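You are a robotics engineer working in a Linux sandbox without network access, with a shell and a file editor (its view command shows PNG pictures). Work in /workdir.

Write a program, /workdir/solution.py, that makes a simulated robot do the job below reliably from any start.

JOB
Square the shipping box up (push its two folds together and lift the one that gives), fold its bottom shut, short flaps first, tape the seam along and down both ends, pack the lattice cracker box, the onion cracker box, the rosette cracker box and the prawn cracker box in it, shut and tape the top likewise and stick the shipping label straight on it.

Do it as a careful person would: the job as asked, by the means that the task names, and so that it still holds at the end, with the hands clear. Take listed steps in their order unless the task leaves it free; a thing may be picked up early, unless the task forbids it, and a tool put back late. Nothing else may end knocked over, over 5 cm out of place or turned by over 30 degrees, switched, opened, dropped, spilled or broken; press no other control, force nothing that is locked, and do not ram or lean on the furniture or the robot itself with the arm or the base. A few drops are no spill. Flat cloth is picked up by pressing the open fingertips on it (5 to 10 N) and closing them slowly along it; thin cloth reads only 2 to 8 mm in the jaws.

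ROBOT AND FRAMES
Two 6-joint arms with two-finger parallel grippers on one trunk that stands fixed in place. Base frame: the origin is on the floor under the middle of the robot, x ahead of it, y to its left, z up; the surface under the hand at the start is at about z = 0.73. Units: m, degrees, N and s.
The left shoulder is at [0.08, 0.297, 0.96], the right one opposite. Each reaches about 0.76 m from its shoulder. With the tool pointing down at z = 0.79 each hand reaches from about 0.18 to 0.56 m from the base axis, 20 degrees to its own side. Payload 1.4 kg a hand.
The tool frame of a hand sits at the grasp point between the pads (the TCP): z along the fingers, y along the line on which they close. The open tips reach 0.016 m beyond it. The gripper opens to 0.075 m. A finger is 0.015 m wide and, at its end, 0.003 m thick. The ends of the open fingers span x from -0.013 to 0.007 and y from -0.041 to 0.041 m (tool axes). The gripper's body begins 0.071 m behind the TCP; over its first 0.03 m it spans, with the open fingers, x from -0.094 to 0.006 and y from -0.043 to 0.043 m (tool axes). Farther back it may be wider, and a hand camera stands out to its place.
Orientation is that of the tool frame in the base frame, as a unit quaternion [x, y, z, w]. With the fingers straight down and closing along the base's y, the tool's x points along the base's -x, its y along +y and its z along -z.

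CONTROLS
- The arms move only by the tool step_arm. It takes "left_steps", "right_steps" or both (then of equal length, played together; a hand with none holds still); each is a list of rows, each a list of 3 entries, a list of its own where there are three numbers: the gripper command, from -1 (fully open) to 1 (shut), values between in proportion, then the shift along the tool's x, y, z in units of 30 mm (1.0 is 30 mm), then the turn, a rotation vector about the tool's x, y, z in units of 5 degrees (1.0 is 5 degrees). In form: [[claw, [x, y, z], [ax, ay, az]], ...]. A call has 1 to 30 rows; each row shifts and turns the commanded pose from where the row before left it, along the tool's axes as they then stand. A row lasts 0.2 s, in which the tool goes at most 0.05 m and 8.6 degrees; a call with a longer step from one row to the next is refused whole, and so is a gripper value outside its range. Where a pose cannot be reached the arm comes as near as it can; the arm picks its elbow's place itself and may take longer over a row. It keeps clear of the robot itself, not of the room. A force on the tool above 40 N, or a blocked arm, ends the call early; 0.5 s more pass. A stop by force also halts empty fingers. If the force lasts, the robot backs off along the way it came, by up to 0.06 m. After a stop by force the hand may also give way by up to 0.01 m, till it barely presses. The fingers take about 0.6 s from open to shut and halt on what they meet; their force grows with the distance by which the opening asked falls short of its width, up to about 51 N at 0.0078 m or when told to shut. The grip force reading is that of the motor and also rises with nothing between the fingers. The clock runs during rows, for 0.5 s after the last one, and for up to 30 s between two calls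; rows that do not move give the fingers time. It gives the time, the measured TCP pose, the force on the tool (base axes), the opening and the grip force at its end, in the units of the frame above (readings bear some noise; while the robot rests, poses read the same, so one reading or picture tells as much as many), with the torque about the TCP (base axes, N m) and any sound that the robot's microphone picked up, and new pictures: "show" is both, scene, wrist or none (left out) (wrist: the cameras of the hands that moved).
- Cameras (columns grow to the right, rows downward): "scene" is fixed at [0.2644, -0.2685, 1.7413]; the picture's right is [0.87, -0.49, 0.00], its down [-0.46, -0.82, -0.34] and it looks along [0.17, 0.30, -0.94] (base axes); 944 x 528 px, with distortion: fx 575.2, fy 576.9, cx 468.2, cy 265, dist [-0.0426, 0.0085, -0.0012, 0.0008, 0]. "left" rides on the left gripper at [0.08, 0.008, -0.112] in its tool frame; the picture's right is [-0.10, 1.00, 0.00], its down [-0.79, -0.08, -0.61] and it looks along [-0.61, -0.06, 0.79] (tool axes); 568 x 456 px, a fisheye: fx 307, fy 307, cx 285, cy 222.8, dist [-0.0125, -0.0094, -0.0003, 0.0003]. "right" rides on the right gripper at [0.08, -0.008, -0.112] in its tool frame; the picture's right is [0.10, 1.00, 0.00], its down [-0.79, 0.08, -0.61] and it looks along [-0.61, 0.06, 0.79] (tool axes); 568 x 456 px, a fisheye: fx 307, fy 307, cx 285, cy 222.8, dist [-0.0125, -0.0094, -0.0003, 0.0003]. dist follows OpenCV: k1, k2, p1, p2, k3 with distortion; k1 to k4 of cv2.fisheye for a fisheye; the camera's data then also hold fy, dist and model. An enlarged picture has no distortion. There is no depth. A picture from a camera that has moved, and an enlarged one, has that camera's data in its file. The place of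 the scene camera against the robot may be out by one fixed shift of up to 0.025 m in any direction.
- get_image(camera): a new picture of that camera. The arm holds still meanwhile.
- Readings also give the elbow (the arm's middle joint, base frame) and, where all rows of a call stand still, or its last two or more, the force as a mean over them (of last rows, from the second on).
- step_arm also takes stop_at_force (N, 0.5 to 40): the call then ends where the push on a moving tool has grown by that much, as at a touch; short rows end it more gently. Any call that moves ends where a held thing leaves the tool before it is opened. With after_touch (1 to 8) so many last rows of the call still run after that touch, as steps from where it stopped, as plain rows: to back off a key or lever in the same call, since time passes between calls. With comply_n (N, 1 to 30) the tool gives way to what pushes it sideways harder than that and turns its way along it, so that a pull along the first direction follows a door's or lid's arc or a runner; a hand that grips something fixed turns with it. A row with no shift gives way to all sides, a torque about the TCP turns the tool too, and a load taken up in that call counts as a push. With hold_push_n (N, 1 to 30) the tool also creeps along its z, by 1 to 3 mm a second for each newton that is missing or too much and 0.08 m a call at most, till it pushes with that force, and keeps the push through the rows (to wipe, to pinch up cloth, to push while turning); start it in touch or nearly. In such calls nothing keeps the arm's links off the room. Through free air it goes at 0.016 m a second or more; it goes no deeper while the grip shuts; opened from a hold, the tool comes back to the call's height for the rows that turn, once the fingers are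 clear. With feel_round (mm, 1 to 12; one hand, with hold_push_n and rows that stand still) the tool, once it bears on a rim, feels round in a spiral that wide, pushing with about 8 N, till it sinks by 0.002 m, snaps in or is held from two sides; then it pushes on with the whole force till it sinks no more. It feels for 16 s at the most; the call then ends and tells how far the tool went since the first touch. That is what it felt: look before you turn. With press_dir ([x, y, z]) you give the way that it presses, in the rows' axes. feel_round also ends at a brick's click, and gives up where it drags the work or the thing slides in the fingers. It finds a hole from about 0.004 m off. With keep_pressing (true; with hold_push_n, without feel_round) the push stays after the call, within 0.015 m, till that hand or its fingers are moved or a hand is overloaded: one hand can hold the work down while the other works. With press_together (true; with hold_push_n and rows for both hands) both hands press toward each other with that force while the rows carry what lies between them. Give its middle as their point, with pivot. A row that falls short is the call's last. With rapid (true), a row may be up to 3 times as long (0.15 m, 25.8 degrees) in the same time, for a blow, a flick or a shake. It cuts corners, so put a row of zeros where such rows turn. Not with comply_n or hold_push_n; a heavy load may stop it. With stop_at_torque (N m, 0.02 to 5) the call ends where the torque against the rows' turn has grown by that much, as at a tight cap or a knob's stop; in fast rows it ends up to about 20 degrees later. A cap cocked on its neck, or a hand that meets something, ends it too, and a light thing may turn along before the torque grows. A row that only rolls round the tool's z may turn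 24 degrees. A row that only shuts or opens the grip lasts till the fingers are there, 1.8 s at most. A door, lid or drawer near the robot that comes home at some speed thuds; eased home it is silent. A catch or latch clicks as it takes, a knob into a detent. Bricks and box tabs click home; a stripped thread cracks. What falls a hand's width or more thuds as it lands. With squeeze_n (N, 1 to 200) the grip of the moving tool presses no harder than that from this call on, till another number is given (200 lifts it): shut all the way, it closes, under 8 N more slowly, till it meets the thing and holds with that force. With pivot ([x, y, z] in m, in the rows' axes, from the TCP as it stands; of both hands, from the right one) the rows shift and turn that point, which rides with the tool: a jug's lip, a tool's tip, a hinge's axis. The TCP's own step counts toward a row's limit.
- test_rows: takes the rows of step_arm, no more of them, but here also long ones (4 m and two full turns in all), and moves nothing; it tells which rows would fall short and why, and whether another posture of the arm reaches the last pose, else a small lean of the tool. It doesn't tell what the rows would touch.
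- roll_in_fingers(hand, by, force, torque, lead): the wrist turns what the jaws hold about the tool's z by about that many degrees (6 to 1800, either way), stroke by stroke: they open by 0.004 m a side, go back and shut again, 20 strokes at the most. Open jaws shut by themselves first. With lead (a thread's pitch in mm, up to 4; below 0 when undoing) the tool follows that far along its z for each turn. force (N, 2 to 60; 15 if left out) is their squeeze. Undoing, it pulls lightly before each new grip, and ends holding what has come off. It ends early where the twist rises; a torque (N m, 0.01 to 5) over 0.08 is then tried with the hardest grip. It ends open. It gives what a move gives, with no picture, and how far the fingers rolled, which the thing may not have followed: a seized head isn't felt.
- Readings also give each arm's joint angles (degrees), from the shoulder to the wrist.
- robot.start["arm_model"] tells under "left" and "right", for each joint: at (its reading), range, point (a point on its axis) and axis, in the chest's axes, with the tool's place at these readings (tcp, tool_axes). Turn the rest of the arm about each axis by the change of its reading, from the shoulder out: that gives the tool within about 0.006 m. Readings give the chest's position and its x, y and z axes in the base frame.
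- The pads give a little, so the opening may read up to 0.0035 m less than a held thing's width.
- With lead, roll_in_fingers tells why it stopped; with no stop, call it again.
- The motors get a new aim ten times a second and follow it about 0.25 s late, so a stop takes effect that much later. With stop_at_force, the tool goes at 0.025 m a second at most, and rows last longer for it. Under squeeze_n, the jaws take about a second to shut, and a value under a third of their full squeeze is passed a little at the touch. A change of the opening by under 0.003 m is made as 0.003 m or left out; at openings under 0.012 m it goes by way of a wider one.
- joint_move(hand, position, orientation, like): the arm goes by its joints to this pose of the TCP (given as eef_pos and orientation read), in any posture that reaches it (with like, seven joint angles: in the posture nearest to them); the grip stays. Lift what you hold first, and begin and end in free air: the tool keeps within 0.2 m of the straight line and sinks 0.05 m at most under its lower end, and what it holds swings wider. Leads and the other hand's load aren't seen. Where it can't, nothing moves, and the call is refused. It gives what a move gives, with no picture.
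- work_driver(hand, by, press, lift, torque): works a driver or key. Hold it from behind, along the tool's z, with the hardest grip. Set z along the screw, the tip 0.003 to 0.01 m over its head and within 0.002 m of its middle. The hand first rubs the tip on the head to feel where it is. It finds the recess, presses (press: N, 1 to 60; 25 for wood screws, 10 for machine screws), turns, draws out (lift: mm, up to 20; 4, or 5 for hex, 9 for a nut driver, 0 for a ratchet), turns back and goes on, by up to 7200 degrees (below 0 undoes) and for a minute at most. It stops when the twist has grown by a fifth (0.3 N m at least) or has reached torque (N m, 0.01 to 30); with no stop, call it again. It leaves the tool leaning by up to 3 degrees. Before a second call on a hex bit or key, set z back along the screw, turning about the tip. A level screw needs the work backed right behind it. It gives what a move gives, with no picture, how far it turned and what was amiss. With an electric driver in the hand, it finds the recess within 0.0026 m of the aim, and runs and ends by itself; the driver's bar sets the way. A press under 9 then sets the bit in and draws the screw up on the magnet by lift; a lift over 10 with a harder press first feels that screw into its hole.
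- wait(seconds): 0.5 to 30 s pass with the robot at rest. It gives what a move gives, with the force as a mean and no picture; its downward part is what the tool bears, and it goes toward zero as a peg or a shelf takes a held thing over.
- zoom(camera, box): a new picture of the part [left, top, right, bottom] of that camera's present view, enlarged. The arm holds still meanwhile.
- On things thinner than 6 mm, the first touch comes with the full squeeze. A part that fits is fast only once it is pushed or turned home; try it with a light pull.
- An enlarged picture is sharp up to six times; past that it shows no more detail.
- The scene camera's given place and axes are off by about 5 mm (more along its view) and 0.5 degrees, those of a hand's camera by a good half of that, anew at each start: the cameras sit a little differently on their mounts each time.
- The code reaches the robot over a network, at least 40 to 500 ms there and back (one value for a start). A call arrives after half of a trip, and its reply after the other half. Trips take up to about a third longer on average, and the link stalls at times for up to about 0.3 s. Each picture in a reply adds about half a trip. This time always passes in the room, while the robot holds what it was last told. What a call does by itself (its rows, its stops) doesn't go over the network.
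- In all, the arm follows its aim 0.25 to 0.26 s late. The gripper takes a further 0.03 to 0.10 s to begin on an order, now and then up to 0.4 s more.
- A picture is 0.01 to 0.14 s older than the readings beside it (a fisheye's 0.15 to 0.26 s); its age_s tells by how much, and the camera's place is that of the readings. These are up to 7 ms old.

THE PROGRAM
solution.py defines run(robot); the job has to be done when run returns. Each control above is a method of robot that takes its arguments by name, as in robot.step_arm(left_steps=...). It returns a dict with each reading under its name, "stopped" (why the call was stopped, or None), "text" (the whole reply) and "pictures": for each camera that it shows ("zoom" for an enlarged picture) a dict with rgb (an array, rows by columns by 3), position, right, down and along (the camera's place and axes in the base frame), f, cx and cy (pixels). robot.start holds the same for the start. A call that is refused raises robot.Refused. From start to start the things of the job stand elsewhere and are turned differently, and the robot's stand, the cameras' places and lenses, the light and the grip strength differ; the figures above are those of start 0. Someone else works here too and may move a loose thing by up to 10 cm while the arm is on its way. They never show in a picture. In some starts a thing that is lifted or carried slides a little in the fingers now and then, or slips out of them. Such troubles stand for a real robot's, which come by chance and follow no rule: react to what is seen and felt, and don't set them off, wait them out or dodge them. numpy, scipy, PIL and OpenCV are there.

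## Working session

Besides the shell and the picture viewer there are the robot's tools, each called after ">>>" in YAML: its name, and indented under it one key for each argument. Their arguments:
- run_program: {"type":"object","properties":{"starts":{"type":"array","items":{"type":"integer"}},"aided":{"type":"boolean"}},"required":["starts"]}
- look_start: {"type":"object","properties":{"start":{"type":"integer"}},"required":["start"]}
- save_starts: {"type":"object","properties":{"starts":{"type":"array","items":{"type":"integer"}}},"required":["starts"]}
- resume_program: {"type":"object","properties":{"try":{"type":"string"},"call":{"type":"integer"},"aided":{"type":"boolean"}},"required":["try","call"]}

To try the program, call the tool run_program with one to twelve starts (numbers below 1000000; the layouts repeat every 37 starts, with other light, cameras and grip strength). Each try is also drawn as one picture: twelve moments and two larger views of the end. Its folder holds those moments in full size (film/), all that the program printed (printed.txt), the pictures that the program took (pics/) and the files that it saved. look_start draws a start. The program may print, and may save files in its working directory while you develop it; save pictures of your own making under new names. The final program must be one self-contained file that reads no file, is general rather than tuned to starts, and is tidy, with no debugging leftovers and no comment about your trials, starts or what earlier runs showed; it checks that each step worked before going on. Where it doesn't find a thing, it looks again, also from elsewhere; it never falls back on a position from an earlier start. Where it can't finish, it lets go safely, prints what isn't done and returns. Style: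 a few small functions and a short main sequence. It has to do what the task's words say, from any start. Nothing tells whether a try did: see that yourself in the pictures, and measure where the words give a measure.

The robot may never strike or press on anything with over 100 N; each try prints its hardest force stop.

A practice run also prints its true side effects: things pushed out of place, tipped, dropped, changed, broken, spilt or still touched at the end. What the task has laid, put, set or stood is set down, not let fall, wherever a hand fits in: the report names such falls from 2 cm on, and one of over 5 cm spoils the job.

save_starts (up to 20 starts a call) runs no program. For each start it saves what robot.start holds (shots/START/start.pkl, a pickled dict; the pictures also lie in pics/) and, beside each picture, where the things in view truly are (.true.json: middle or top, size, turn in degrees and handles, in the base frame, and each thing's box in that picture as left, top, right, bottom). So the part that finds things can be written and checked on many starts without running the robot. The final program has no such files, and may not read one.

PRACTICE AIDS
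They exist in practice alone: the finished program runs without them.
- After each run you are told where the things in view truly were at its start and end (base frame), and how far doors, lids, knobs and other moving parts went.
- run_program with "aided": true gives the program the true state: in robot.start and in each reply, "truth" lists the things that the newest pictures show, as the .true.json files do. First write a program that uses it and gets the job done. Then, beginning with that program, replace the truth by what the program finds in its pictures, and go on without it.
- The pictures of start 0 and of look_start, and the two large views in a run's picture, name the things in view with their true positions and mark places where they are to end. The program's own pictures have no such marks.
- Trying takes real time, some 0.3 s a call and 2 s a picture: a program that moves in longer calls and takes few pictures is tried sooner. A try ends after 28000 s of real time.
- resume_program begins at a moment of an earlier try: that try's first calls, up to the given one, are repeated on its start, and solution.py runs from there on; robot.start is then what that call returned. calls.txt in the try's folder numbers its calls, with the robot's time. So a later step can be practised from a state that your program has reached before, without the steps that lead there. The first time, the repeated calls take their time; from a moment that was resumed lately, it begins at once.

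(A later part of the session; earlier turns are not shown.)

```bash
cd /workdir; cat src/f_box.py src/g_fold.py
```

```text
# ---------------------------------------------------------------- the shipping box

FOOTPRINT = grid((-0.11, -0.04, 0.04, 0.11), (-0.08, 0, 0.08), [0])
LEFT, RIGHT, NEAR, FAR = range(4)


def skew(shear, wall):
    """From the middle of a sheared box to the frame that fits its near (-1) or far (1) wall."""
    return pose(0.081 * wall * (toward(shear) - Y))


def best_frame(scene, z, liked, turns, goals, outline=FOOTPRINT, but=(), enough=14):
    """A frame for the box at which the goals are easy, as near to the liked spot as may be, and its score."""
    spots = grid(np.arange(0.26, 0.6, 0.012), np.arange(-0.34, 0.12, 0.012), liked[2] + np.array(turns))
    frames = level(spots, z)
    score = scene.rate(frames, outline, goals, but + ("box",))
    best = (np.minimum(score, enough) - length((spots - liked) * [25, 25, 0.12])).argmax()
    return frames[best], score[best]


class Box:
    """The opened box: the frame of its middle, its shear, and the angles of its upper and lower flaps."""

    def __init__(self, scene, T, shear):
        self.scene, self.rig, self.T, self.shear = scene, scene.rig, T, shear
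        self.upper, self.lower = np.zeros((2, 4))
        self.grip = None
        scene.box = self

    @property
    def empty(self):
        return self.lower.max() < 45

    def wall(self, wall):
        return self.T @ skew(self.shear, wall)

    def faces(self):
        return carton(self.shear, self.upper, self.lower)

    def blocks(self):
        return [(pose(middle, frame(np.cross(a, b), a)), np.array([length(a), length(b), 0.002]))
                for middle, a, b in moved(self.T, self.faces())]

    def fit(self, views, lost, reach, shear, bend):
        """Fits the frame, the shear and the upper flaps to views; returns the share of the outline that shows."""
        if lost:
            spots = grid(*[np.arange(-0.14, 0.14, 0.013)] * 2, range(-40, 41, 8)) + self.T[:3, 3] * [1, 1, 0]
            spot = next(search(views, model((moved(pose(R=self.T[:3, :3]), self.faces()), "card")), self.T[2, 3], spots, 1))
            self.T, reach = level(spot, self.T[2, 3]) @ pose(R=self.T[:3, :3]), 0.02
        near = self.wall(-1)
        fit = Fit(lambda x: moved(nudged(near, x[:6]) @ skew(x[6], 1), carton(x[6], x[7:], self.lower)), ["card"] * 12,
                  np.r_[np.zeros(6), self.shear, self.upper],
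                  np.r_[1 + 4 * lost, 1 + 4 * lost, 400 * reach, reach, reach, 0.003 + 0.008 * lost, shear, np.broadcast_to(bend, 4)], views, reach)
        self.shear, self.upper = fit.x[6], fit.x[7:]
        self.T = nudged(near, fit.x[:6] * [0, 0, 1, 1, 1, 0]) @ skew(self.shear, 1)
        return fit.share

    def look(self, reach=0.015, shear=2, bend=5, or_else=()):
        """Corrects what is known of the box from pictures, and returns how far it is from where it was.

        or_else lists other states that it may be in.
        """
        views, before, tried = self.scene.views(self.T[:3, 3]), self.T, []
        for lost in (False, True):
            for state in ({}, *or_else):
                box = copy.copy(self)
                vars(box).update(state)
                tried.append((box.fit(views, lost, reach, shear, bend) - 0.04 * (lost + bool(state)), box))
            share, box = max(tried, key=lambda pair: pair[0])
            if share > (0.45 if lost else 0.58):
                vars(self).update(vars(box))
                return length(self.T[:3, 3] - before[:3, 3])
        raise Trouble("the box is not where it should be")

    def take(self, arm, wall, grip):
        """Grips the near or far upper flap; grip gives the hand's pose for the flap's angle."""
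        def goal():
            return self.wall(wall) @ grip(self.upper[FAR if wall > 0 else NEAR])

        for _ in range(4):
            away = self.way_off(arm, goal())
            self.scene.transit(arm, shifted(goal(), away), 0.06)
            if self.look() > 0.02:
                continue
            self.rig.settle({arm: shifted(goal(), 0.6 * away)}, tries=1)
            self.rig.settle({arm: goal()})
            self.rig.grip(arm, 0, 4, squeeze_n=200)
            if arm.width > 0.001:
                return self.hold(arm, wall)
            self.leave(arm)
        raise Trouble("the %s hand got no grip on the flap" % arm.name)

    def hold(self, arm, wall):
        self.grip = arm, wall, inverse(self.wall(wall)) @ arm.pose

    def leave(self, arm):
        self.rig.grip(arm, 0.052, 2)
        self.rig.go({arm: shifted(arm.pose, self.way_off(arm, arm.pose))}, speed=0.02)

    def way_off(self, arm, T):
        """The shift that takes open fingers off a flap: back along them as far as the arm can, else out past its edge."""
        ways = np.array([(0.07, 0.035), (0.04, 0.05), (0.015, 0.06), (-0.005, 0.07)]) @ [-T[:3, 2], self.T[:3, 2]]
        return arm.easiest(pose(), shifted(T, ways), self.scene.blocks("box"))[0][:3, 3] - T[:3, 3]

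    def carry(self, goal, lift=0.006):
        """Takes the box by the flap that is held to a new frame, with its lowest edge lift above the table."""
        arm, wall, grip = self.grip
        grip, faces = skew(self.shear, wall) @ grip, self.faces()
        corners = (grid([1], (-1, 1), (-1, 1)) @ faces).reshape(-1, 3)
        way = [blend(self.T, goal, share) for share in np.linspace(0, 1, 7)]
        way = [raised(B, TABLE + lift - place(B, corners)[:, 2].min()) for B in way]
        arm.carry(None, 1.2, inverse(grip)[:3, 3])
        for stage in (way[:3], way[3:5], way[5:]):
            self.rig.go({arm: [B @ grip for B in stage]}, learn=0.6, speed=0.015, turn=5)
        arm.carry(None)
        self.rig.settle({arm: goal @ grip}, learn=0.6)
        check(arm.width > 0.001, "the box slipped out of the %s hand" % arm.name)
        self.T = raised(goal, 0)


def next_slide(scene, F, goal, outline, points):
    """The best stage on the way from frame F to the goal, and the points at which the hands press for that."""
    rig, blocks = scene.rig, scene.blocks("box")
    way = spot_of(goal) - spot_of(F)
    way[2] = wrapped(way[2])
    steps = np.vstack([way, grid(*[np.arange(-0.12, 0.13, 0.02)] * 2, range(-36, 37, 9))])
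    frames = level(spot_of(F) + steps * np.linspace(0, 1, 4)[:, None, None], F[2, 3])
    room = np.array([scene.rate(stage, outline, [], ("box",)) for stage in frames])
    fine = (room.min(0) > min(2, room[0, 0] - 3)) & (np.abs(steps) < (0.15, 0.15, 46)).all(1)
    for i in np.argsort(length((steps - way) * [1, 1, 0.003]) + ~fine)[:200]:
        P = place(frames[:, i], points)
        easy = [np.minimum(arm.ease(pose(), pressing(arm, P), blocks, 0.02).min(0), 10) for arm in rig.arms]
        score = np.minimum(easy[0][:, None], easy[1]) * ((P[:, :, None, 1] - P[:, None, :, 1]).min(0) > 0.115)
        if score.max() > 4:
            pair = np.unravel_index((score + 15 * length(points[:, None] - points) * (score > 4)).argmax(), score.shape)
            return frames[1:, i], dict(zip(rig.arms, points[list(pair)]))
    raise Trouble("the box cannot be slid to where it is needed")


def slide(box, liked, turns, goals, outline, points, lying=pose()):
    """Slides the flat or the closed box, under two pressing hands, to where the goals at it are easy."""
    scene, rig = box.scene, box.rig
    goal, best = best_frame(scene, box.T[2, 3], liked, turns, goals, outline, enough=12)

    def hands(F, z=0., force=0.):
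        return {arm: (raised(pressing(arm, place(F, point)), z), -force * Z) for arm, point in chosen.items()}

    for _ in range(7):
        F = box.T @ inverse(lying)
        if scene.rate(F[None], outline, goals, ("box",))[0] > min(7, best - 3) or apart(F, goal) < 0.018:
            return
        frames, chosen = next_slide(scene, F, goal, outline, points)
        for arm, (T, _) in hands(F, 0.015).items():
            scene.transit(arm, backed(T, 0.03), 0.02)
        if box.look(0.015, 0.1, 0.1) > 0.02:
            continue
        rig.go(hands(box.T @ inverse(lying), 0.015), speed=0.015)
        rig.go(hands(box.T @ inverse(lying), 0, 5), learn=0.6, touching=rig.arms, speed=0.007)
        for F in frames:
            rig.go(hands(F, 0, 5), learn=0.6, touching=rig.arms, speed=0.01)
        box.T = F @ lying
        for _ in range(4):
            box.look(0.025, 0.1, 0.1)
            lack = difference(frames[-1] @ lying, box.T)
            if apart(frames[-1] @ lying, box.T) < 0.01 or length(lack[3:]) > 0.05:
                break
            F = nudged(F, lack)
            rig.go(hands(F, 0, 5), learn=0.3, touching=rig.arms, speed=0.007)
            box.T = nudged(box.T, lack / 2)
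        rig.go({arm: [arm.pose, backed(arm.pose, 0.06)] for arm in rig.arms}, speed=0.015)
        box.look(0.02, 0.1, 0.1)


# ---------------------------------------------------------------- squaring up

FLAT_OUTLINE = grid(np.linspace(-0.19, 0.19, 7), np.linspace(-0.13, 0.13, 5), [0])
PRISED = pose((-0.02, 0, 0)) @ LYING @ skew(2, -1) @ skew(25, 1)


def opening_goals(rig):
    return [(rig.left, (at_fold(1, 0.214), 20 * X - 6 * Z)), (rig.right, at_fold(-1, 0.22)),
            (rig.right, shifted(at_fold(-1, 0.06), 0.16 * Z))] + [(rig.left, PRISED @ skew(25, 1) @ T) for T in SCOOP]


def prise(box):
    """Pushes the flat box's two folds together and lifts the right one, so that the box stays a little open."""
    scene, rig, (left, right) = box.scene, box.rig, box.rig.arms
    F = box.T @ inverse(LYING)
    pin, pusher = (arm.easiest(F, at_fold(arm.side, 0.217), scene.blocks("box"), 0)[0] for arm in rig.arms)
    scene.transit(left, F @ raised(pin, 0.05), 0)
    scene.transit(right, F @ raised(pusher, 0.05), 0)
    if box.look(0.015, 0.1, 0.1) > 0.02:
        return
    F = box.T @ inverse(LYING)
    rig.settle({left: raised(pin, 0.02), right: raised(pusher, 0.02)}, F)
    rig.go({left: raised(pin, -0.014), right: raised(pusher, -0.014)}, F, speed=0.005)
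    pin, pusher = (pose((inverse(F) @ arm.pose)[:3, 3], T[:3, :3]) for arm, T in ((left, pin), (right, pusher)))

    def push(stages):
        """Stages are the force and the height of the right hand; returns how far that is from where it landed."""
        rig.go({left: [(pin, 0.9 * max(force, 3) * X - 6 * Z) for force, _ in stages],
                right: [(shifted(pusher, (x + 0.016 * (force == 0), 0, z)), -force * X) for force, z in stages]}, F, speed=0.01)
        return (inverse(F) @ right.pose - pusher)[[0, 2], 3]

    rig.go({left: [(pin, -6 * Z), (pin, 3 * X - 6 * Z)], right: [raised(pusher, 0.008), shifted(pusher, (-0.075, 0, 0.006))]}, F, speed=0.012)
    x, bias = (inverse(F) @ right.pose - pusher)[[0, 2], 3] - [0, 0.006]
    for height in (0.007, 0.005, 0.009, 0.003, 0.006, 0.008):
        for _ in range(4):
            reached, z = push([(0, height - bias), (4, height - bias)])
            bias += z - height
            if abs(z - height) < 0.001:
                break
        x = reached
        if x - push([(10, height), (12, height + 0.025), (26, height + 0.03), (24, height + 0.07)])[0] > 0.025:
            arc = [shifted(pusher, (x - 0.162, 0, 0) + 0.162 * toward(angle)[[0, 2, 1]]) for angle in (55, 80, 60, 45, 28)]
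            rig.go({left: (pin, 4 * X - 6 * Z), right: [(T, -4 * X) for T in arc[:2]] + arc[2:]}, F, speed=0.015)
            break
        push([(12, height), (0, height)])
    rig.go({left: [pin, shifted(pin, (-0.02, 0, 0.1))], right: shifted(inverse(F) @ right.pose, (0.03, 0, 0.05))}, F, speed=0.015)
    box.look(0.02, 6, 2, [dict(T=F @ PRISED, shear=25)])


def unfold(box):
    for _ in range(6):
        x, y, heading = spot_of(box.T)
        slide(box, (x, y, np.clip(wrapped(heading + 90), -20, 15) - 90), range(-42, 43, 6), opening_goals(box.rig),
              FLAT_OUTLINE, grid((-0.15, -0.08, 0.08, 0.15), (-0.08, 0, 0.08), [0.004]), LYING)
        prise(box)
        if box.shear > 12:
            return
        box.shear, box.upper, box.T = 2, np.zeros(4), level(spot_of(box.T), THINGS["flat"][1]) @ LYING
    raise Trouble("the flat box would not open")


def stand_up(box):
    """Takes the lying box by the flap on top and stands it on its top flaps."""
    scene, rig, left = box.scene, box.rig, box.rig.left
    grip = LIFTING_GRIP
    scene.watch(rig.right)
    goal, _ = best_frame(scene, STANDING, (0.44, -0.08, -70), range(-30, 61, 10),
                         [(left, raised(skew(42, 1) @ grip, z)) for z in (0, 0.05)] + [(left, skew(42, -1) @ flap_grip(1, -1))],
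                         FOOTPRINT @ [X, toward(42), Z])
    for _ in range(3):
        scene.transit(left, raised(box.wall(1) @ SCOOP[0], 0.05), 0.064)
        if box.look(0.015, 4, 2) < 0.02:
            break
    for T in SCOOP[:2]:
        rig.settle({left: T}, box.wall(1))
    left.jaws = 0
    rig.go({left: SCOOP[2]}, box.wall(1), hold=5, squeeze_n=6)
    rig.go({left: SCOOP[3]}, box.wall(1), speed=0.012)
    rig.grip(left, 0, squeeze_n=200)
    check(left.width > 0.001, "the left hand got no grip on the flap")
    box.shear, box.grip = 42, (left, 1, grip)
    box.T = left.pose @ inverse(skew(42, 1) @ grip)
    box.carry(goal, 0.03)
    box.leave(left)
    box.look(0.02, 10)


def square(box):
    """Bends the walls' creases past square, so that they spring back by little."""
    rig, (left, right), B = box.rig, box.rig.arms, box.wall(-1)
    held, start = inverse(B) @ left.pose, shifted(on_right_wall(box.shear), 0.05 * X)
    lifted = [raised(on_right_wall(shear), 0.025) for shear in (60, 85, 100, 114, 95, 75, 60)]
    box.scene.transit(right, B @ raised(start, 0.025), 0)
    rig.settle({left: raised(held, 0.025)}, B)
    rig.go({right: lifted[:3]}, B, speed=0.015)
    rig.settle({left: raised(held, 0.025), right: lifted[3]}, B)
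    rig.go({left: raised(held, 0.025), right: lifted[4:]}, B, speed=0.015)
    rig.settle({left: raised(held, -0.003), right: shifted(lifted[-1], 0.03 * X)}, B)
    box.shear, box.T = 68, B @ skew(68, 1)
    box.look(0.015, 8)
    check(box.shear > 52, "the box did not stay square")


# ---------------------------------------------------------------- folding

def short_flap_spot(box, first, but=()):
    """Where the short flaps are best folded, beginning with the arm first."""
    second = box.rig.other(first)
    goals = [(second, flap_grip(second.side, -1)), (first, end_grip(first.side))] + [(box.rig.left, end_grip(1, angle)) for angle in (0, 58)]
    for arm in box.rig.arms:
        goals += [(arm, on_short_flap(arm.side, 0)), (arm, (on_short_flap(arm.side, 60), 4 * arm.side * X - 6 * Z))]
    goals += [(arm, (on_short_flap(arm.side, 165), -4 * arm.side * X)) for arm in box.rig.arms if arm.side > 0 or arm is first]
    z = STANDING if first.side < 0 else UPRIGHT
    return best_frame(box.scene, z, (0.45, -0.08, -85), range(-21, 22, 7), goals, but=but)


def bend_short_flap(box, arm, aside):
    """Bends a short flap far down into the box, so that it springs back to level; returns whether it did.

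    The push is made aside, by the wall that is held, since it would otherwise shear the box and jam the flap.
    """
    rig, (other, wall, _), side = box.rig, box.grip, arm.side
    B, e, this = box.wall(wall), side * X, np.arange(4) == (LEFT if side > 0 else RIGHT)
    held = inverse(B) @ other.pose

    def on(angle):
        return on_short_flap(side, angle, aside)

    def push(angle, tries):
        force = np.interp(angle, (0, 20, 60, 80), (1, 4, 4, 2)) * spin(1, side * angle) @ e
        rig.settle({arm: (on(angle), force), other: (held, -force * X)}, B, tries, slack=0.025)

    def look(angle, *or_else):
        box.shear, box.T, box.upper = 89, B, np.where(this, angle, box.upper)
        box.look(0.012, 5, np.where(this, 15, 4), or_else)

    box.scene.transit(arm, B @ shifted(on(0), -(0.035 + 0.12 * toward(box.shear)[0]) * e), 0.062)
    rig.go({arm: shifted(on(0), -0.02 * e)}, B, speed=0.012)
    for angle in (0, 12, 22, 32):
        push(angle, 2)
    look(28, dict(shear=107, T=B @ skew(107, -wall), upper=np.where(this, 13, box.upper)))
    if box.shear > 99 and box.empty:
        rig.go({arm: shifted(on(0), -0.07 * e), other: held}, B, speed=0.015)
        box.shear, box.T = 72, B @ skew(72, -wall)
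        return False
    for angle, tries in ((45, 3), (60, 1), (80, 1)):
        push(angle, tries)
    rig.go({arm: [on(110), (on(140), -2 * e), (on(166), -4 * e)], other: [held, (held, 2 * e), (held, 4 * e)]}, B, speed=0.012)
    for _ in range(5):
        deep = shifted(on(166), (inverse(B) @ other.pose - held)[:3, 3] * [1, 1, 0])
        if (inverse(B) @ arm.pose - deep)[:3, 3] @ e < 0.002:
            break
        rig.go({arm: (deep, -4 * e), other: (held, 4 * e)}, B, 1, 0.03)
    rig.go({arm: [on(140), on(110), on(80), on(50), shifted(on(30), -0.03 * e + 0.025 * Z)], other: held}, B, speed=0.02)
    look(88, *[dict(upper=np.where(this, angle, box.upper)) for angle in (15, 50)])
    return box.upper[this] > 78


def fold_short_flap(box, arm, asides):
    check(any(bend_short_flap(box, arm, aside) for aside in asides), "a short flap would not stay down")


def trap_short_flap(box):
    """Holds the right flap down on the load while the far flap swings over it."""
    rig, (left, right), B = box.rig, box.rig.arms, box.T
    held = inverse(B) @ left.pose @ inverse(end_grip(1))
    box.scene.transit(right, B @ shifted(holding_short_flap(0), 0.04 * X), 0)
    for angle in (0, 15, 30, 45, 60, 80, 97):
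        rig.settle({right: holding_short_flap(angle), left: held @ end_grip(1)}, B)
    for angle in (20, 40, 60):
        rig.settle({right: holding_short_flap(97), left: held @ end_grip(1, angle)}, B)
    rig.go({right: [holding_short_flap(80), holding_short_flap(50), shifted(holding_short_flap(30), (0.05, 0, 0.01))]}, B, speed=0.015)
    box.upper[[RIGHT, FAR]] = 86, 58


def fold_short_flaps(box):
    """Each short flap is pushed against a hold on the long flap that keeps the box square."""
    empty = box.empty
    first, second = box.rig.arms[::-1] if empty else box.rig.arms
    box.take(second, -1, lambda angle: flap_grip(second.side, -1, angle))
    box.carry(short_flap_spot(box, first)[0] @ skew(box.shear, 1))
    box.look()
    if empty:
        square(box)
    fold_short_flap(box, first, (-0.029, -0.034, -0.038) if empty else (-0.022,) * 3)
    box.take(first, 1, lambda angle: end_grip(first.side, angle))
    box.leave(second)
    if empty:
        fold_short_flap(box, second, (0, 0, 0))
        box.take(second, 1, lambda angle: end_grip(1, angle))
        box.leave(first)
        held = box.rig.left.pose @ inverse(end_grip(1, box.upper[FAR]))
        for angle in (20, 40, 60):
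            box.rig.settle({second: end_grip(1, angle)}, held)
        box.upper[FAR] = 58
    else:
        trap_short_flap(box)
    box.look()
    check(box.upper[[LEFT, RIGHT]].min() > 75 and box.upper[FAR] > 40, "the short flaps are not under the far flap")
    box.hold(box.rig.left, 1)


def taping_spot(box, but=()):
    left, right = box.rig.arms
    gunner = with_gun(copy.copy(right), TAPING_GRIP)
    goals = [(left, end_grip(1, 58)), (left, end_grip(1, 28)), (right, on_near_flap(0)), (right, (on_near_flap(90), -11 * Z)),
             (left, on_far_flap(15, 0.06)), (left, (on_far_flap(88, 0.044), -12 * Z)), (left, (on_lid(0), -14 * Z))]
    goals += [(gunner, (rolling(x, height, tilt) @ TAPING_GRIP, np.array(force))) for x, height, tilt, force in (
        (0.145, -0.05, -15, (0, 0, 0)), (0.14, 0.03, -15, (0, 0, 0)), (0, 0.012, 0, (0, 0, -7)), (-0.09, 0.012, 50, (0, 0, -5)),
        (-0.15, -0.055, 50, (0, 0, 0)), (-0.125, -0.055, 32, (4, 0, 0)))]
    goals += [] if box.empty else [(left, LAYING[0]), (left, LAYING[-1]), (right, on_label(0))]
    return best_frame(box.scene, box.T[2, 3], (0.47, -0.12, -40), range(-24, 19, 6), goals, but=but + ("gun",))


def fold_long_flaps(box):
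    """Turns the box by its far flap, folds the near flap and ends with the left hand pressing on both."""
    scene, rig, (left, right) = box.scene, box.rig, box.rig.arms
    scene.watch(right)
    box.carry(taping_spot(box)[0], 0.003)
    box.look()
    B = box.T
    held = inverse(B) @ left.pose @ inverse(end_grip(1, 58))
    scene.transit(right, B @ shifted(on_near_flap(0), -0.035 * Y), 0.06)
    for near, far in ((0, 58), (15, 58), (30, 58), (42, 45), (56, 28), (72, 28), (88, 28)):
        force = min(7, near / 2) * spin(0, -near) @ Y
        rig.settle({right: (on_near_flap(near), force), left: (held @ end_grip(1, far), -0.8 * force[1] * Y)}, B, 4, 0.004, slack=0.03)
    rig.settle({right: (on_near_flap(90), -11 * Z)}, B, learn=0.7, touching=[right])
    box.leave(left)
    box.upper[[NEAR, FAR]] = 88, 27
    box.look(bend=(2, 2, 8, 8))
    check(box.upper[NEAR] > 70, "the near flap did not go down")
    B = box.T
    scene.transit(left, B @ raised(on_far_flap(15, 0.06), 0.045), 0.06)
    for angle, width in ((15, 0.06), (32, 0.06), (48, 0.05), (64, 0.044), (80, 0.044)):
        left.jaws = width
        rig.settle({left: on_far_flap(angle, width)}, B, slack=0.027)
    rig.settle({left: (on_far_flap(88, 0.044), -12 * Z)}, B, learn=0.5, touching=[left])
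    T = inverse(B) @ right.pose
    rig.go({right: [T, raised(T, 0.03), shifted(T, (0, -0.06, 0.07))]}, B, speed=0.02)
    box.upper[:] = 90
    box.look(bend=(1, 1, 8, 8))
    check(box.upper.min() > 72, "the long flaps are not held down")
```

```bash
cd /workdir; cat src/h_tape.py src/i_flip.py src/j_pack.py src/k_label.py src/x_main.py
```

```text
# ---------------------------------------------------------------- the tape gun

GUN_OUTLINE = np.vstack([grid((-0.06, 0, 0.06), [0], [0]), HUB + 0.055 * toward(np.arange(0, 360, 45)), ROLLER + [0.015, 0, 0]])
GUN_HEAD = (pose((0.155, 0.012, 0)), np.array([0.09, 0.066, 0.03]))
HANDLE_GRIPS = pose((0.025, 0, -0.004), down(*np.array([(0, 40), (0, 25), (0, 10), (180, 0), (180, 15), (180, 30)]).T))


def with_gun(arm, grip):
    T = inverse(grip)
    arm.carry([[*place(T, HUB), 0.055], [*place(T, ROLLER), 0.022], [*place(T, -0.05 * X), 0.02]], 5, place(T, 0.11 * X), place(T, ROLLER))
    return arm


def handling(scene, frames, grips):
    """How easily the gun is taken up or put down in each frame, by each grip."""
    right, blocks = copy.copy(scene.rig.right), scene.blocks("gun")
    right.carry(None)
    own = right.clearance(grips, [GUN_HEAD], floor=-1) > 0.002
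    return np.min([right.ease(frames[..., None, :, :], T, blocks) for T in (grips, raised(backed(grips, 0.05), 0.03))], 0) - 99 * ~own


def take_gun(scene, grip):
    rig, right = scene.rig, scene.rig.right
    for _ in range(4):
        scene.transit(right, scene.at["gun"] @ raised(backed(grip, 0.05), 0.03), OPEN)
        if scene.recheck("gun") > 0.02:
            continue
        G = scene.at["gun"]
        rig.settle({right: backed(grip, 0.035)}, G)
        rig.settle({right: grip}, G, tolerance=0.003)
        rig.grip(right, 0, 4, squeeze_n=200)
        if 0.015 < right.width < 0.03:
            with_gun(right, grip)
            del scene.at["gun"]
            return rig.go({right: raised(grip, 0.05)}, G, speed=0.012)
        rig.grip(right, OPEN)
        rig.go({right: backed(right.pose, 0.06)})
    raise Trouble("the right hand got no grip on the tape gun")


def put_gun(scene, G, grip):
    rig, right = scene.rig, scene.rig.right
    scene.transit(right, G @ raised(grip, 0.05), speed=0.025)
    rig.settle({right: raised(grip, 0.025)}, G, tries=1)
    rig.go({right: (raised(grip, -0.004), -2 * Z)}, G, 0.5, touching=[right], speed=0.006)
    right.carry(None)
    rig.go({right: raised(grip, -0.002)}, G, speed=0.006)
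    rig.grip(right, OPEN)
    rig.go({right: raised(backed(right.pose, 0.06), 0.03)}, speed=0.02)
    scene.at["gun"] = G
    scene.recheck("gun")


def move_gun(scene, goal):
    grip = HANDLE_GRIPS[np.minimum(handling(scene, np.array([scene.at["gun"], goal]), HANDLE_GRIPS).min(0), 12).argmax()]
    take_gun(scene, grip)
    put_gun(scene, goal, grip)


def gun_spot(scene):
    """A frame out of the way to which the gun can be moved, and from which it can be taken up for taping."""
    spots = grid(np.arange(0.05, 0.55, 0.025), np.arange(-0.7, -0.4, 0.025), range(-60, 91, 10))
    frames = level(spots, THINGS["gun"][1])
    score = scene.rate(frames, GUN_OUTLINE, [], ("gun",))
    good = score > 0
    grips = np.minimum(handling(scene, frames[good], HANDLE_GRIPS), handling(scene, scene.at["gun"], HANDLE_GRIPS))
    score[good] = np.min([score[good], grips.max(1), handling(scene, frames[good], TAPING_GRIP[None])[:, 0]], 0)
    return frames[(np.minimum(score, 12) + 50 * length(place(frames, GUN_OUTLINE) - [0.45, -0.1, 0.759]).min(1)).argmax()]


def tape(box):
    """Rolls one strip up the right end, along the seam and down the left end; returns whether it was heard to stay whole."""
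    scene, rig, (left, right), B = box.scene, box.rig, box.rig.arms, box.T
    held = pose((inverse(B) @ left.pose)[:3, 3], on_far_flap(88, 0.044)[:3, :3])

    def roll(x, z, tilt, push=(0, 0, 0), y=0., learn=0.4, speed=0.015, **holding):
        goals = {right: (rolling(x, z, tilt, y) @ TAPING_GRIP, np.array(push)), **{left: goal for goal in holding.values()}}
        rig.go(goals, B, learn, touching=[arm for arm in goals if goals[arm][1].any()], speed=speed)
        return place(inverse(B) @ right.pose, right.tip) - LID * Z

    def hover(x, z, tilt, y=0.):
        rig.settle({right: rolling(x, z, tilt, y) @ TAPING_GRIP}, B, 4, 0.004, 0.7, 0.015)

    scene.transit(right, B @ rolling(0.1, 0.05, -15, -0.05) @ TAPING_GRIP, speed=0.025)
    hover(0.085, 0.025, -15, -0.055)
    B = raised(B, roll(0.085, 0.008, -15, -4 * Z, -0.055, speed=0.006)[2] - 0.012)
    roll(0.1, 0.03, -15, y=-0.04)
    roll(0.15, 0.02, -15)
    hover(0.14, -0.052, -15)
    rig.heard = ""
    for z in (-0.052, -0.03, -0.01):
        x = roll(0.122, z, -15, -4.5 * X)[0]
    sounds = [rig.heard]
    roll(x + 0.016, -0.01, -15)
    roll(x + 0.016, 0.024, -15)
    hover(x - 0.018, 0.02, -15)
    for x, tilt in ((x - 0.018, -15), (0.07, -10), (0.04, -5), (0.015, 0)):
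        roll(x, 0.012, tilt, -7 * Z)
    rig.go({left: [held, raised(held, 0.03), shifted(held, (-0.06, 0.1, 0.06))]}, box.T, speed=0.015)
    scene.transit(left, box.T @ backed(on_lid(0.04), 0.03), 0)
    for x, tilt in ((-0.015, 15), (-0.045, 32), (-0.075, 48)):
        roll(x, 0.012, tilt, -7 * Z)
    rig.settle({left: on_lid(0.025)}, box.T)
    rig.go({left: (on_lid(0.002), -14 * Z)}, box.T, 0.5, touching=[left], speed=0.008)
    top = roll(-0.09, 0.012, 50, -5 * Z)[2]
    for x in np.arange(-0.1, -0.16, -0.01):
        x, _, z = roll(x, 0.012, 50, -4 * Z, learn=0.2)
        if z < top - 0.008:
            break
    B = raised(B, top - 0.012)
    hover(x - 0.008, -0.014, 50)
    sounds, rig.heard = sounds + [rig.heard], ""
    for z in (-0.014, -0.038, -0.06):
        x = roll(x + 0.004, z, 50, 4.5 * X, lid=(on_lid(0.002), -14 * Z - 3 * X))[0] - 0.004
    sounds.append(rig.heard)
    for tilt in (40, 32, 25):
        if "snap" not in rig.heard:
            roll(x + 0.004, -0.06, tilt, 4 * X)
    roll(x - 0.035, -0.05, 35, lid=(on_lid(0.002), -8 * Z))
    roll(x - 0.04, 0.05, 35)
    T = inverse(box.T) @ left.pose
    rig.go({left: [T, raised(T, 0.03), shifted(T, (-0.04, 0.04, 0.05))]}, box.T, speed=0.015)
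    return all("rip" in heard for heard in sounds) and "snap" not in sounds[1]


def tape_seam(box):
    scene = box.scene
    if handling(scene, scene.at["gun"], TAPING_GRIP[None])[0] < 5:
        move_gun(scene, gun_spot(scene))
    G = scene.at["gun"]
    take_gun(scene, TAPING_GRIP)
    whole = tape(box)
    scene.watch(box.rig.left)
    put_gun(scene, G, TAPING_GRIP)
    box.look(0.03, 1, 3)
    check(whole and box.upper.min() > 80, "the tape does not hold the seam")


# ---------------------------------------------------------------- turning over

HANGING = np.array([pose((x, 0, z), spin(1, roll)) for x, z, roll in (
    (-0.06, 0, 0), (-0.06, 0.022, 5), (-0.06, 0.045, 12), (-0.055, 0.066, 20), (-0.04, 0.082, 28), (-0.02, 0.094, 36),
    (0, 0.092, 40), (0.005, 0.062, 40), (-0.01, 0.048, 38), (-0.03, 0.038, 36))])
ON_END = pose((-0.03, 0, -0.017), spin(1, -90))


def hang_on_end(box):
    """Lifts the box between two fingertips beside its left end, so that it swings down onto its right end."""
    scene, rig = box.scene, box.rig
    clamps = {arm: np.array([clamp(arm.side, roll) for roll in range(0, 360, 15)]) for arm in rig.arms}
    goals = [(arm, shifted(F @ T, 0.04 * arm.side * Y)) for arm, T in clamps.items() for F in HANGING[::3]]
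    goals += [(rig.right, backed(ON_END @ flap_grip(-1, -1), distance)) for distance in (0, 0.06)]
    slide(box, (0.5, -0.1, -10), range(-20, 21, 10), goals, grid((-0.14, 0, 0.11), (-0.08, 0, 0.08), [0]),
          grid((-0.085, 0, 0.085), (-0.06, 0.06), [LID - 0.002]))
    for arm, T in clamps.items():
        ways = [(T, -11 * arm.side * Y), shifted(T, 0.04 * arm.side * Y)]
        clamps[arm] = T[np.min([arm.ease(box.T @ HANGING[:, None], way, scene.blocks("box"), 0, TABLE + 0.02) for way in ways], (0, 1)).argmax()]

    def hands(gap=0., force=0.):
        return {arm: (shifted(T, gap * arm.side * Y), -force * arm.side * Y) for arm, T in clamps.items()}

    for _ in range(3):
        for arm, (T, _) in hands(0.04).items():
            scene.transit(arm, box.T @ HANGING[0] @ T, 0)
        if box.look(0.015, 1, 1) < 0.02:
            break
    frames = box.T @ HANGING
    rig.settle(hands(0.015), frames[0])
    rig.go(hands(0, 3), frames[0], 0.6, touching=rig.arms, speed=0.008)
    for F in frames:
        rig.go(hands(0, 11), F, 0.6, touching=rig.arms, speed=0.015, turn=5)
        if length(rig.left.pose[:3, 3] - rig.right.pose[:3, 3]) < 0.16:
            break
    rig.go(hands(0), F, speed=0.01)
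    rig.go(hands(0.04), F, speed=0.015)
    before = dict(T=box.T, upper=box.upper, lower=box.lower)
    box.T, box.upper, box.lower = box.T @ ON_END, np.zeros(4), np.full(4, 90.)
    for arm in rig.arms:
        scene.watch(arm)
    box.look(0.03, 1, 2, [before])


def turn_over(box):
    right = box.rig.right
    for _ in range(4):
        if box.empty:
            hang_on_end(box)
    check(not box.empty, "the box would not tip over")
    box.take(right, -1, lambda angle: flap_grip(-1, -1, angle))
    box.carry(packing_spot(box)[0], 0.03)
    box.leave(right)
    box.scene.watch(right)
    box.look(0.02, 1)


# ---------------------------------------------------------------- packing

def cracker_grips(pitches, leans):
    """Grips across a cracker box's width from either end, and how far each is from the plain one."""
    end, pitch, roll, yaw = grid((0, 180), pitches, leans, leans).T
    T = pose(R=spin(2, end)) @ pose((0.018, 0, 0.003), spin(2, yaw) @ spin(0, roll) @ down(0, pitch))
    return T, np.abs(pitch - 43) / 8 + np.abs(roll) / 4 + np.abs(yaw) / 3


PACKING_GRIPS = cracker_grips((43, 37, 49), (0, -11, 11))
SLOTS = ((1, -0.027), (-1, -0.027), (1, 0.011), (-1, 0.011))


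def packing_spot(box, but=()):
    left, right = box.rig.arms
    goals = [(right, flap_grip(-1, -1)), (right, raised(flap_grip(-1, -1), 0.03)), (left, in_box(0.045, 0, 0.178))]
    goals += [(left, in_box(0.058, 0.045 * side, z, 9 * side)) for side in (1, -1) for z in (-0.027, 0.08)]
    return best_frame(box.scene, UPRIGHT, (0.44, -0.02, -80), range(-14, 36, 7), goals, but=but)


def picking(scene, name, frames, grips):
    """How easily a cracker box is taken up in each frame, by each grip."""
    left, blocks, frames = scene.rig.left, scene.blocks(name), frames[..., None, :, :]
    return np.minimum(np.minimum(left.ease(frames, grips[0], blocks, OPEN, TABLE - 0.012), 8),
                      left.ease(raised(frames, 0.06), grips[0], blocks, OPEN)) - grips[1]


def pick(scene, name, grips, lift):
    """Takes a cracker box up in the left hand; returns the grip, or nothing if it has to be tried again."""
    rig, left = scene.rig, scene.rig.left
    grip = grips[0][picking(scene, name, scene.at[name], grips).argmax()]
    scene.transit(left, raised(scene.at[name] @ grip, 0.06), OPEN)
    before = scene.at[name]
    if scene.recheck(name) > 0.02 or scene.at[name][:3, 0] @ before[:3, 0] < 0:
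        return None
    K = scene.at[name]
    rig.settle({left: raised(grip, 0.045)}, K)
    rig.settle({left: raised(grip, 0.002)}, K, tolerance=0.004)
    rig.grip(left, 0, 4, squeeze_n=25)
    if abs(left.width - 0.053) > 0.005:
        rig.grip(left, OPEN)
        return rig.go({left: raised(left.pose, 0.06)})
    left.carry([[*place(inverse(grip), x * X), 0.03] for x in (-0.025, 0.025)], 0.5)
    del scene.at[name]
    rig.go({left: raised(grip, lift)}, K, speed=0.02)
    return grip


def stow(box, side, z):
    """Lets the cracker box in the left hand down along a long wall at the right end; returns whether it got there."""
    scene, rig, left = box.scene, box.rig, box.rig.left

    def go(x, y, height, lean=0, tries=1, **options):
        rig.settle({left: in_box(x, side * y, height, side * lean)}, box.T, tries, **options)

    for _ in range(3):
        scene.transit(left, box.T @ in_box(0.045, 0, 0.178), speed=0.025)
        if left.width < 0.04:
            return False
        if box.look(0.015, 1, 3) < 0.02:
            break
    go(0.045, 0, 0.135, tries=2)
    go(0.058, 0, 0.13, tries=2, tolerance=0.003)
    go(0.058, 0.02, z + 0.075, 8, learn=0.3)
    go(0.058, 0.046, z + 0.05, 10, 2, slack=0.025)
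    go(0.058, 0.044, z + 0.012, 8, 2, slack=0.025)
    go(0.058, 0.042, z - 0.003, 6, learn=0.3, speed=0.007)
    left.carry(None)
    rig.grip(left, 0.063)
    rig.go({left: [in_box(0.058, 0.04 * side, z + 0.04, 8 * side), in_box(0.055, 0.02 * side, 0.09), in_box(0.05, 0, 0.175)]}, box.T, speed=0.02)
    return True


def pack(box):
    scene, left, waiting = box.scene, box.rig.left, list(CRACKERS)
    for _ in range(14):
        name = max(waiting, key=lambda name: picking(scene, name, scene.at[name], PACKING_GRIPS).max())
        if pick(scene, name, PACKING_GRIPS, 0.07) is None:
            continue
        if stow(box, *SLOTS[-len(waiting)]):
            waiting.remove(name)
        else:
            left.carry(None)
            scene.seek(name)
        if not waiting:
            return box.look(0.015, 1, 3)
    raise Trouble("the %s cracker box could not be packed" % waiting[0])


# ---------------------------------------------------------------- the label

LABEL_GRIP = pose((-0.057, 0, 0.004), flat_hand(72))
LABEL_Y = 0.027
LAYING = [pose((x, LABEL_Y, 0.049 + z), flat_hand(pitch)) for x, z, pitch in (
    (-0.03, 0.085, 72), (-0.032, 0.065, 74), (-0.043, 0.045, 78), (-0.052, 0.025, 80), (-0.056, 0.014, 80))]


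def on_label(z):
    return tip_at((0.025, LABEL_Y, 0.049 + z), down(90, 40), STRAIGHT_EDGE)


def take_label(scene):
    """Pinches the end of the label that stands out from its feeder and peels it off."""
    rig, left = scene.rig, scene.rig.left
    for _ in range(4):
        scene.transit(left, scene.at["label"] @ shifted(LABEL_GRIP, (-0.05, 0, 0.01)), 0.03)
        if scene.recheck("label") > 0.02:
            continue
        L = scene.at["label"]
        rig.settle({left: shifted(LABEL_GRIP, -0.04 * X)}, L, 3, 0.002)
        rig.settle({left: LABEL_GRIP}, L, 3, 0.002)
        rig.grip(left, 0, 4, squeeze_n=200)
        rig.go({left: [shifted(LABEL_GRIP, d) for d in ((0, 0, 0.01), (0.005, 0, 0.025), (0.01, 0, 0.05), (0, 0, 0.1))]}, L, 0.3, speed=0.006)
        return left.carry([[0, 0, 0.06, 0.05]])
    raise Trouble("the label does not stay in place")


def stick_label(box):
    scene, rig, (left, right) = box.scene, box.rig, box.rig.arms
    take_label(scene)
    for _ in range(3):
        scene.transit(left, box.T @ raised(LAYING[0], 0.02), speed=0.02)
        if box.look(0.015, 1, 1) < 0.02:
            break
    B = box.T
    left.carry(None)
    for T in LAYING:
        rig.settle({left: T}, B, tolerance=0.003)
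    scene.transit(right, B @ on_label(0.05), 0.03)
    rig.settle({right: on_label(0.02)}, B)
    rig.go({right: (on_label(0), -8 * Z)}, B, 0.5, touching=[right], speed=0.008)
    rig.grip(left, 0.012)
    rig.go({left: shifted(LAYING[-1], -0.075 * X)}, B, 0.3, speed=0.006)
    rig.go({right: [right.pose, raised(right.pose, 0.05)]}, speed=0.015)


# ---------------------------------------------------------------- the job

def tidy_up(box):
    scene = box.scene
    scene.park(box.rig.left)
    if apart(scene.at["gun"], scene.home["gun"]) > 0.025:
        move_gun(scene, scene.home["gun"])
    scene.park(box.rig.right)


STEPS = (unfold, stand_up, fold_short_flaps, fold_long_flaps, tape_seam, turn_over, pack,
         fold_short_flaps, fold_long_flaps, tape_seam, stick_label, tidy_up)


def run(robot):
    scene = Scene(Rig(robot))
    scene.survey()
    box = Box(scene, scene.at.pop("flat") @ LYING, 2)
    for step in STEPS:
        step(box)
```

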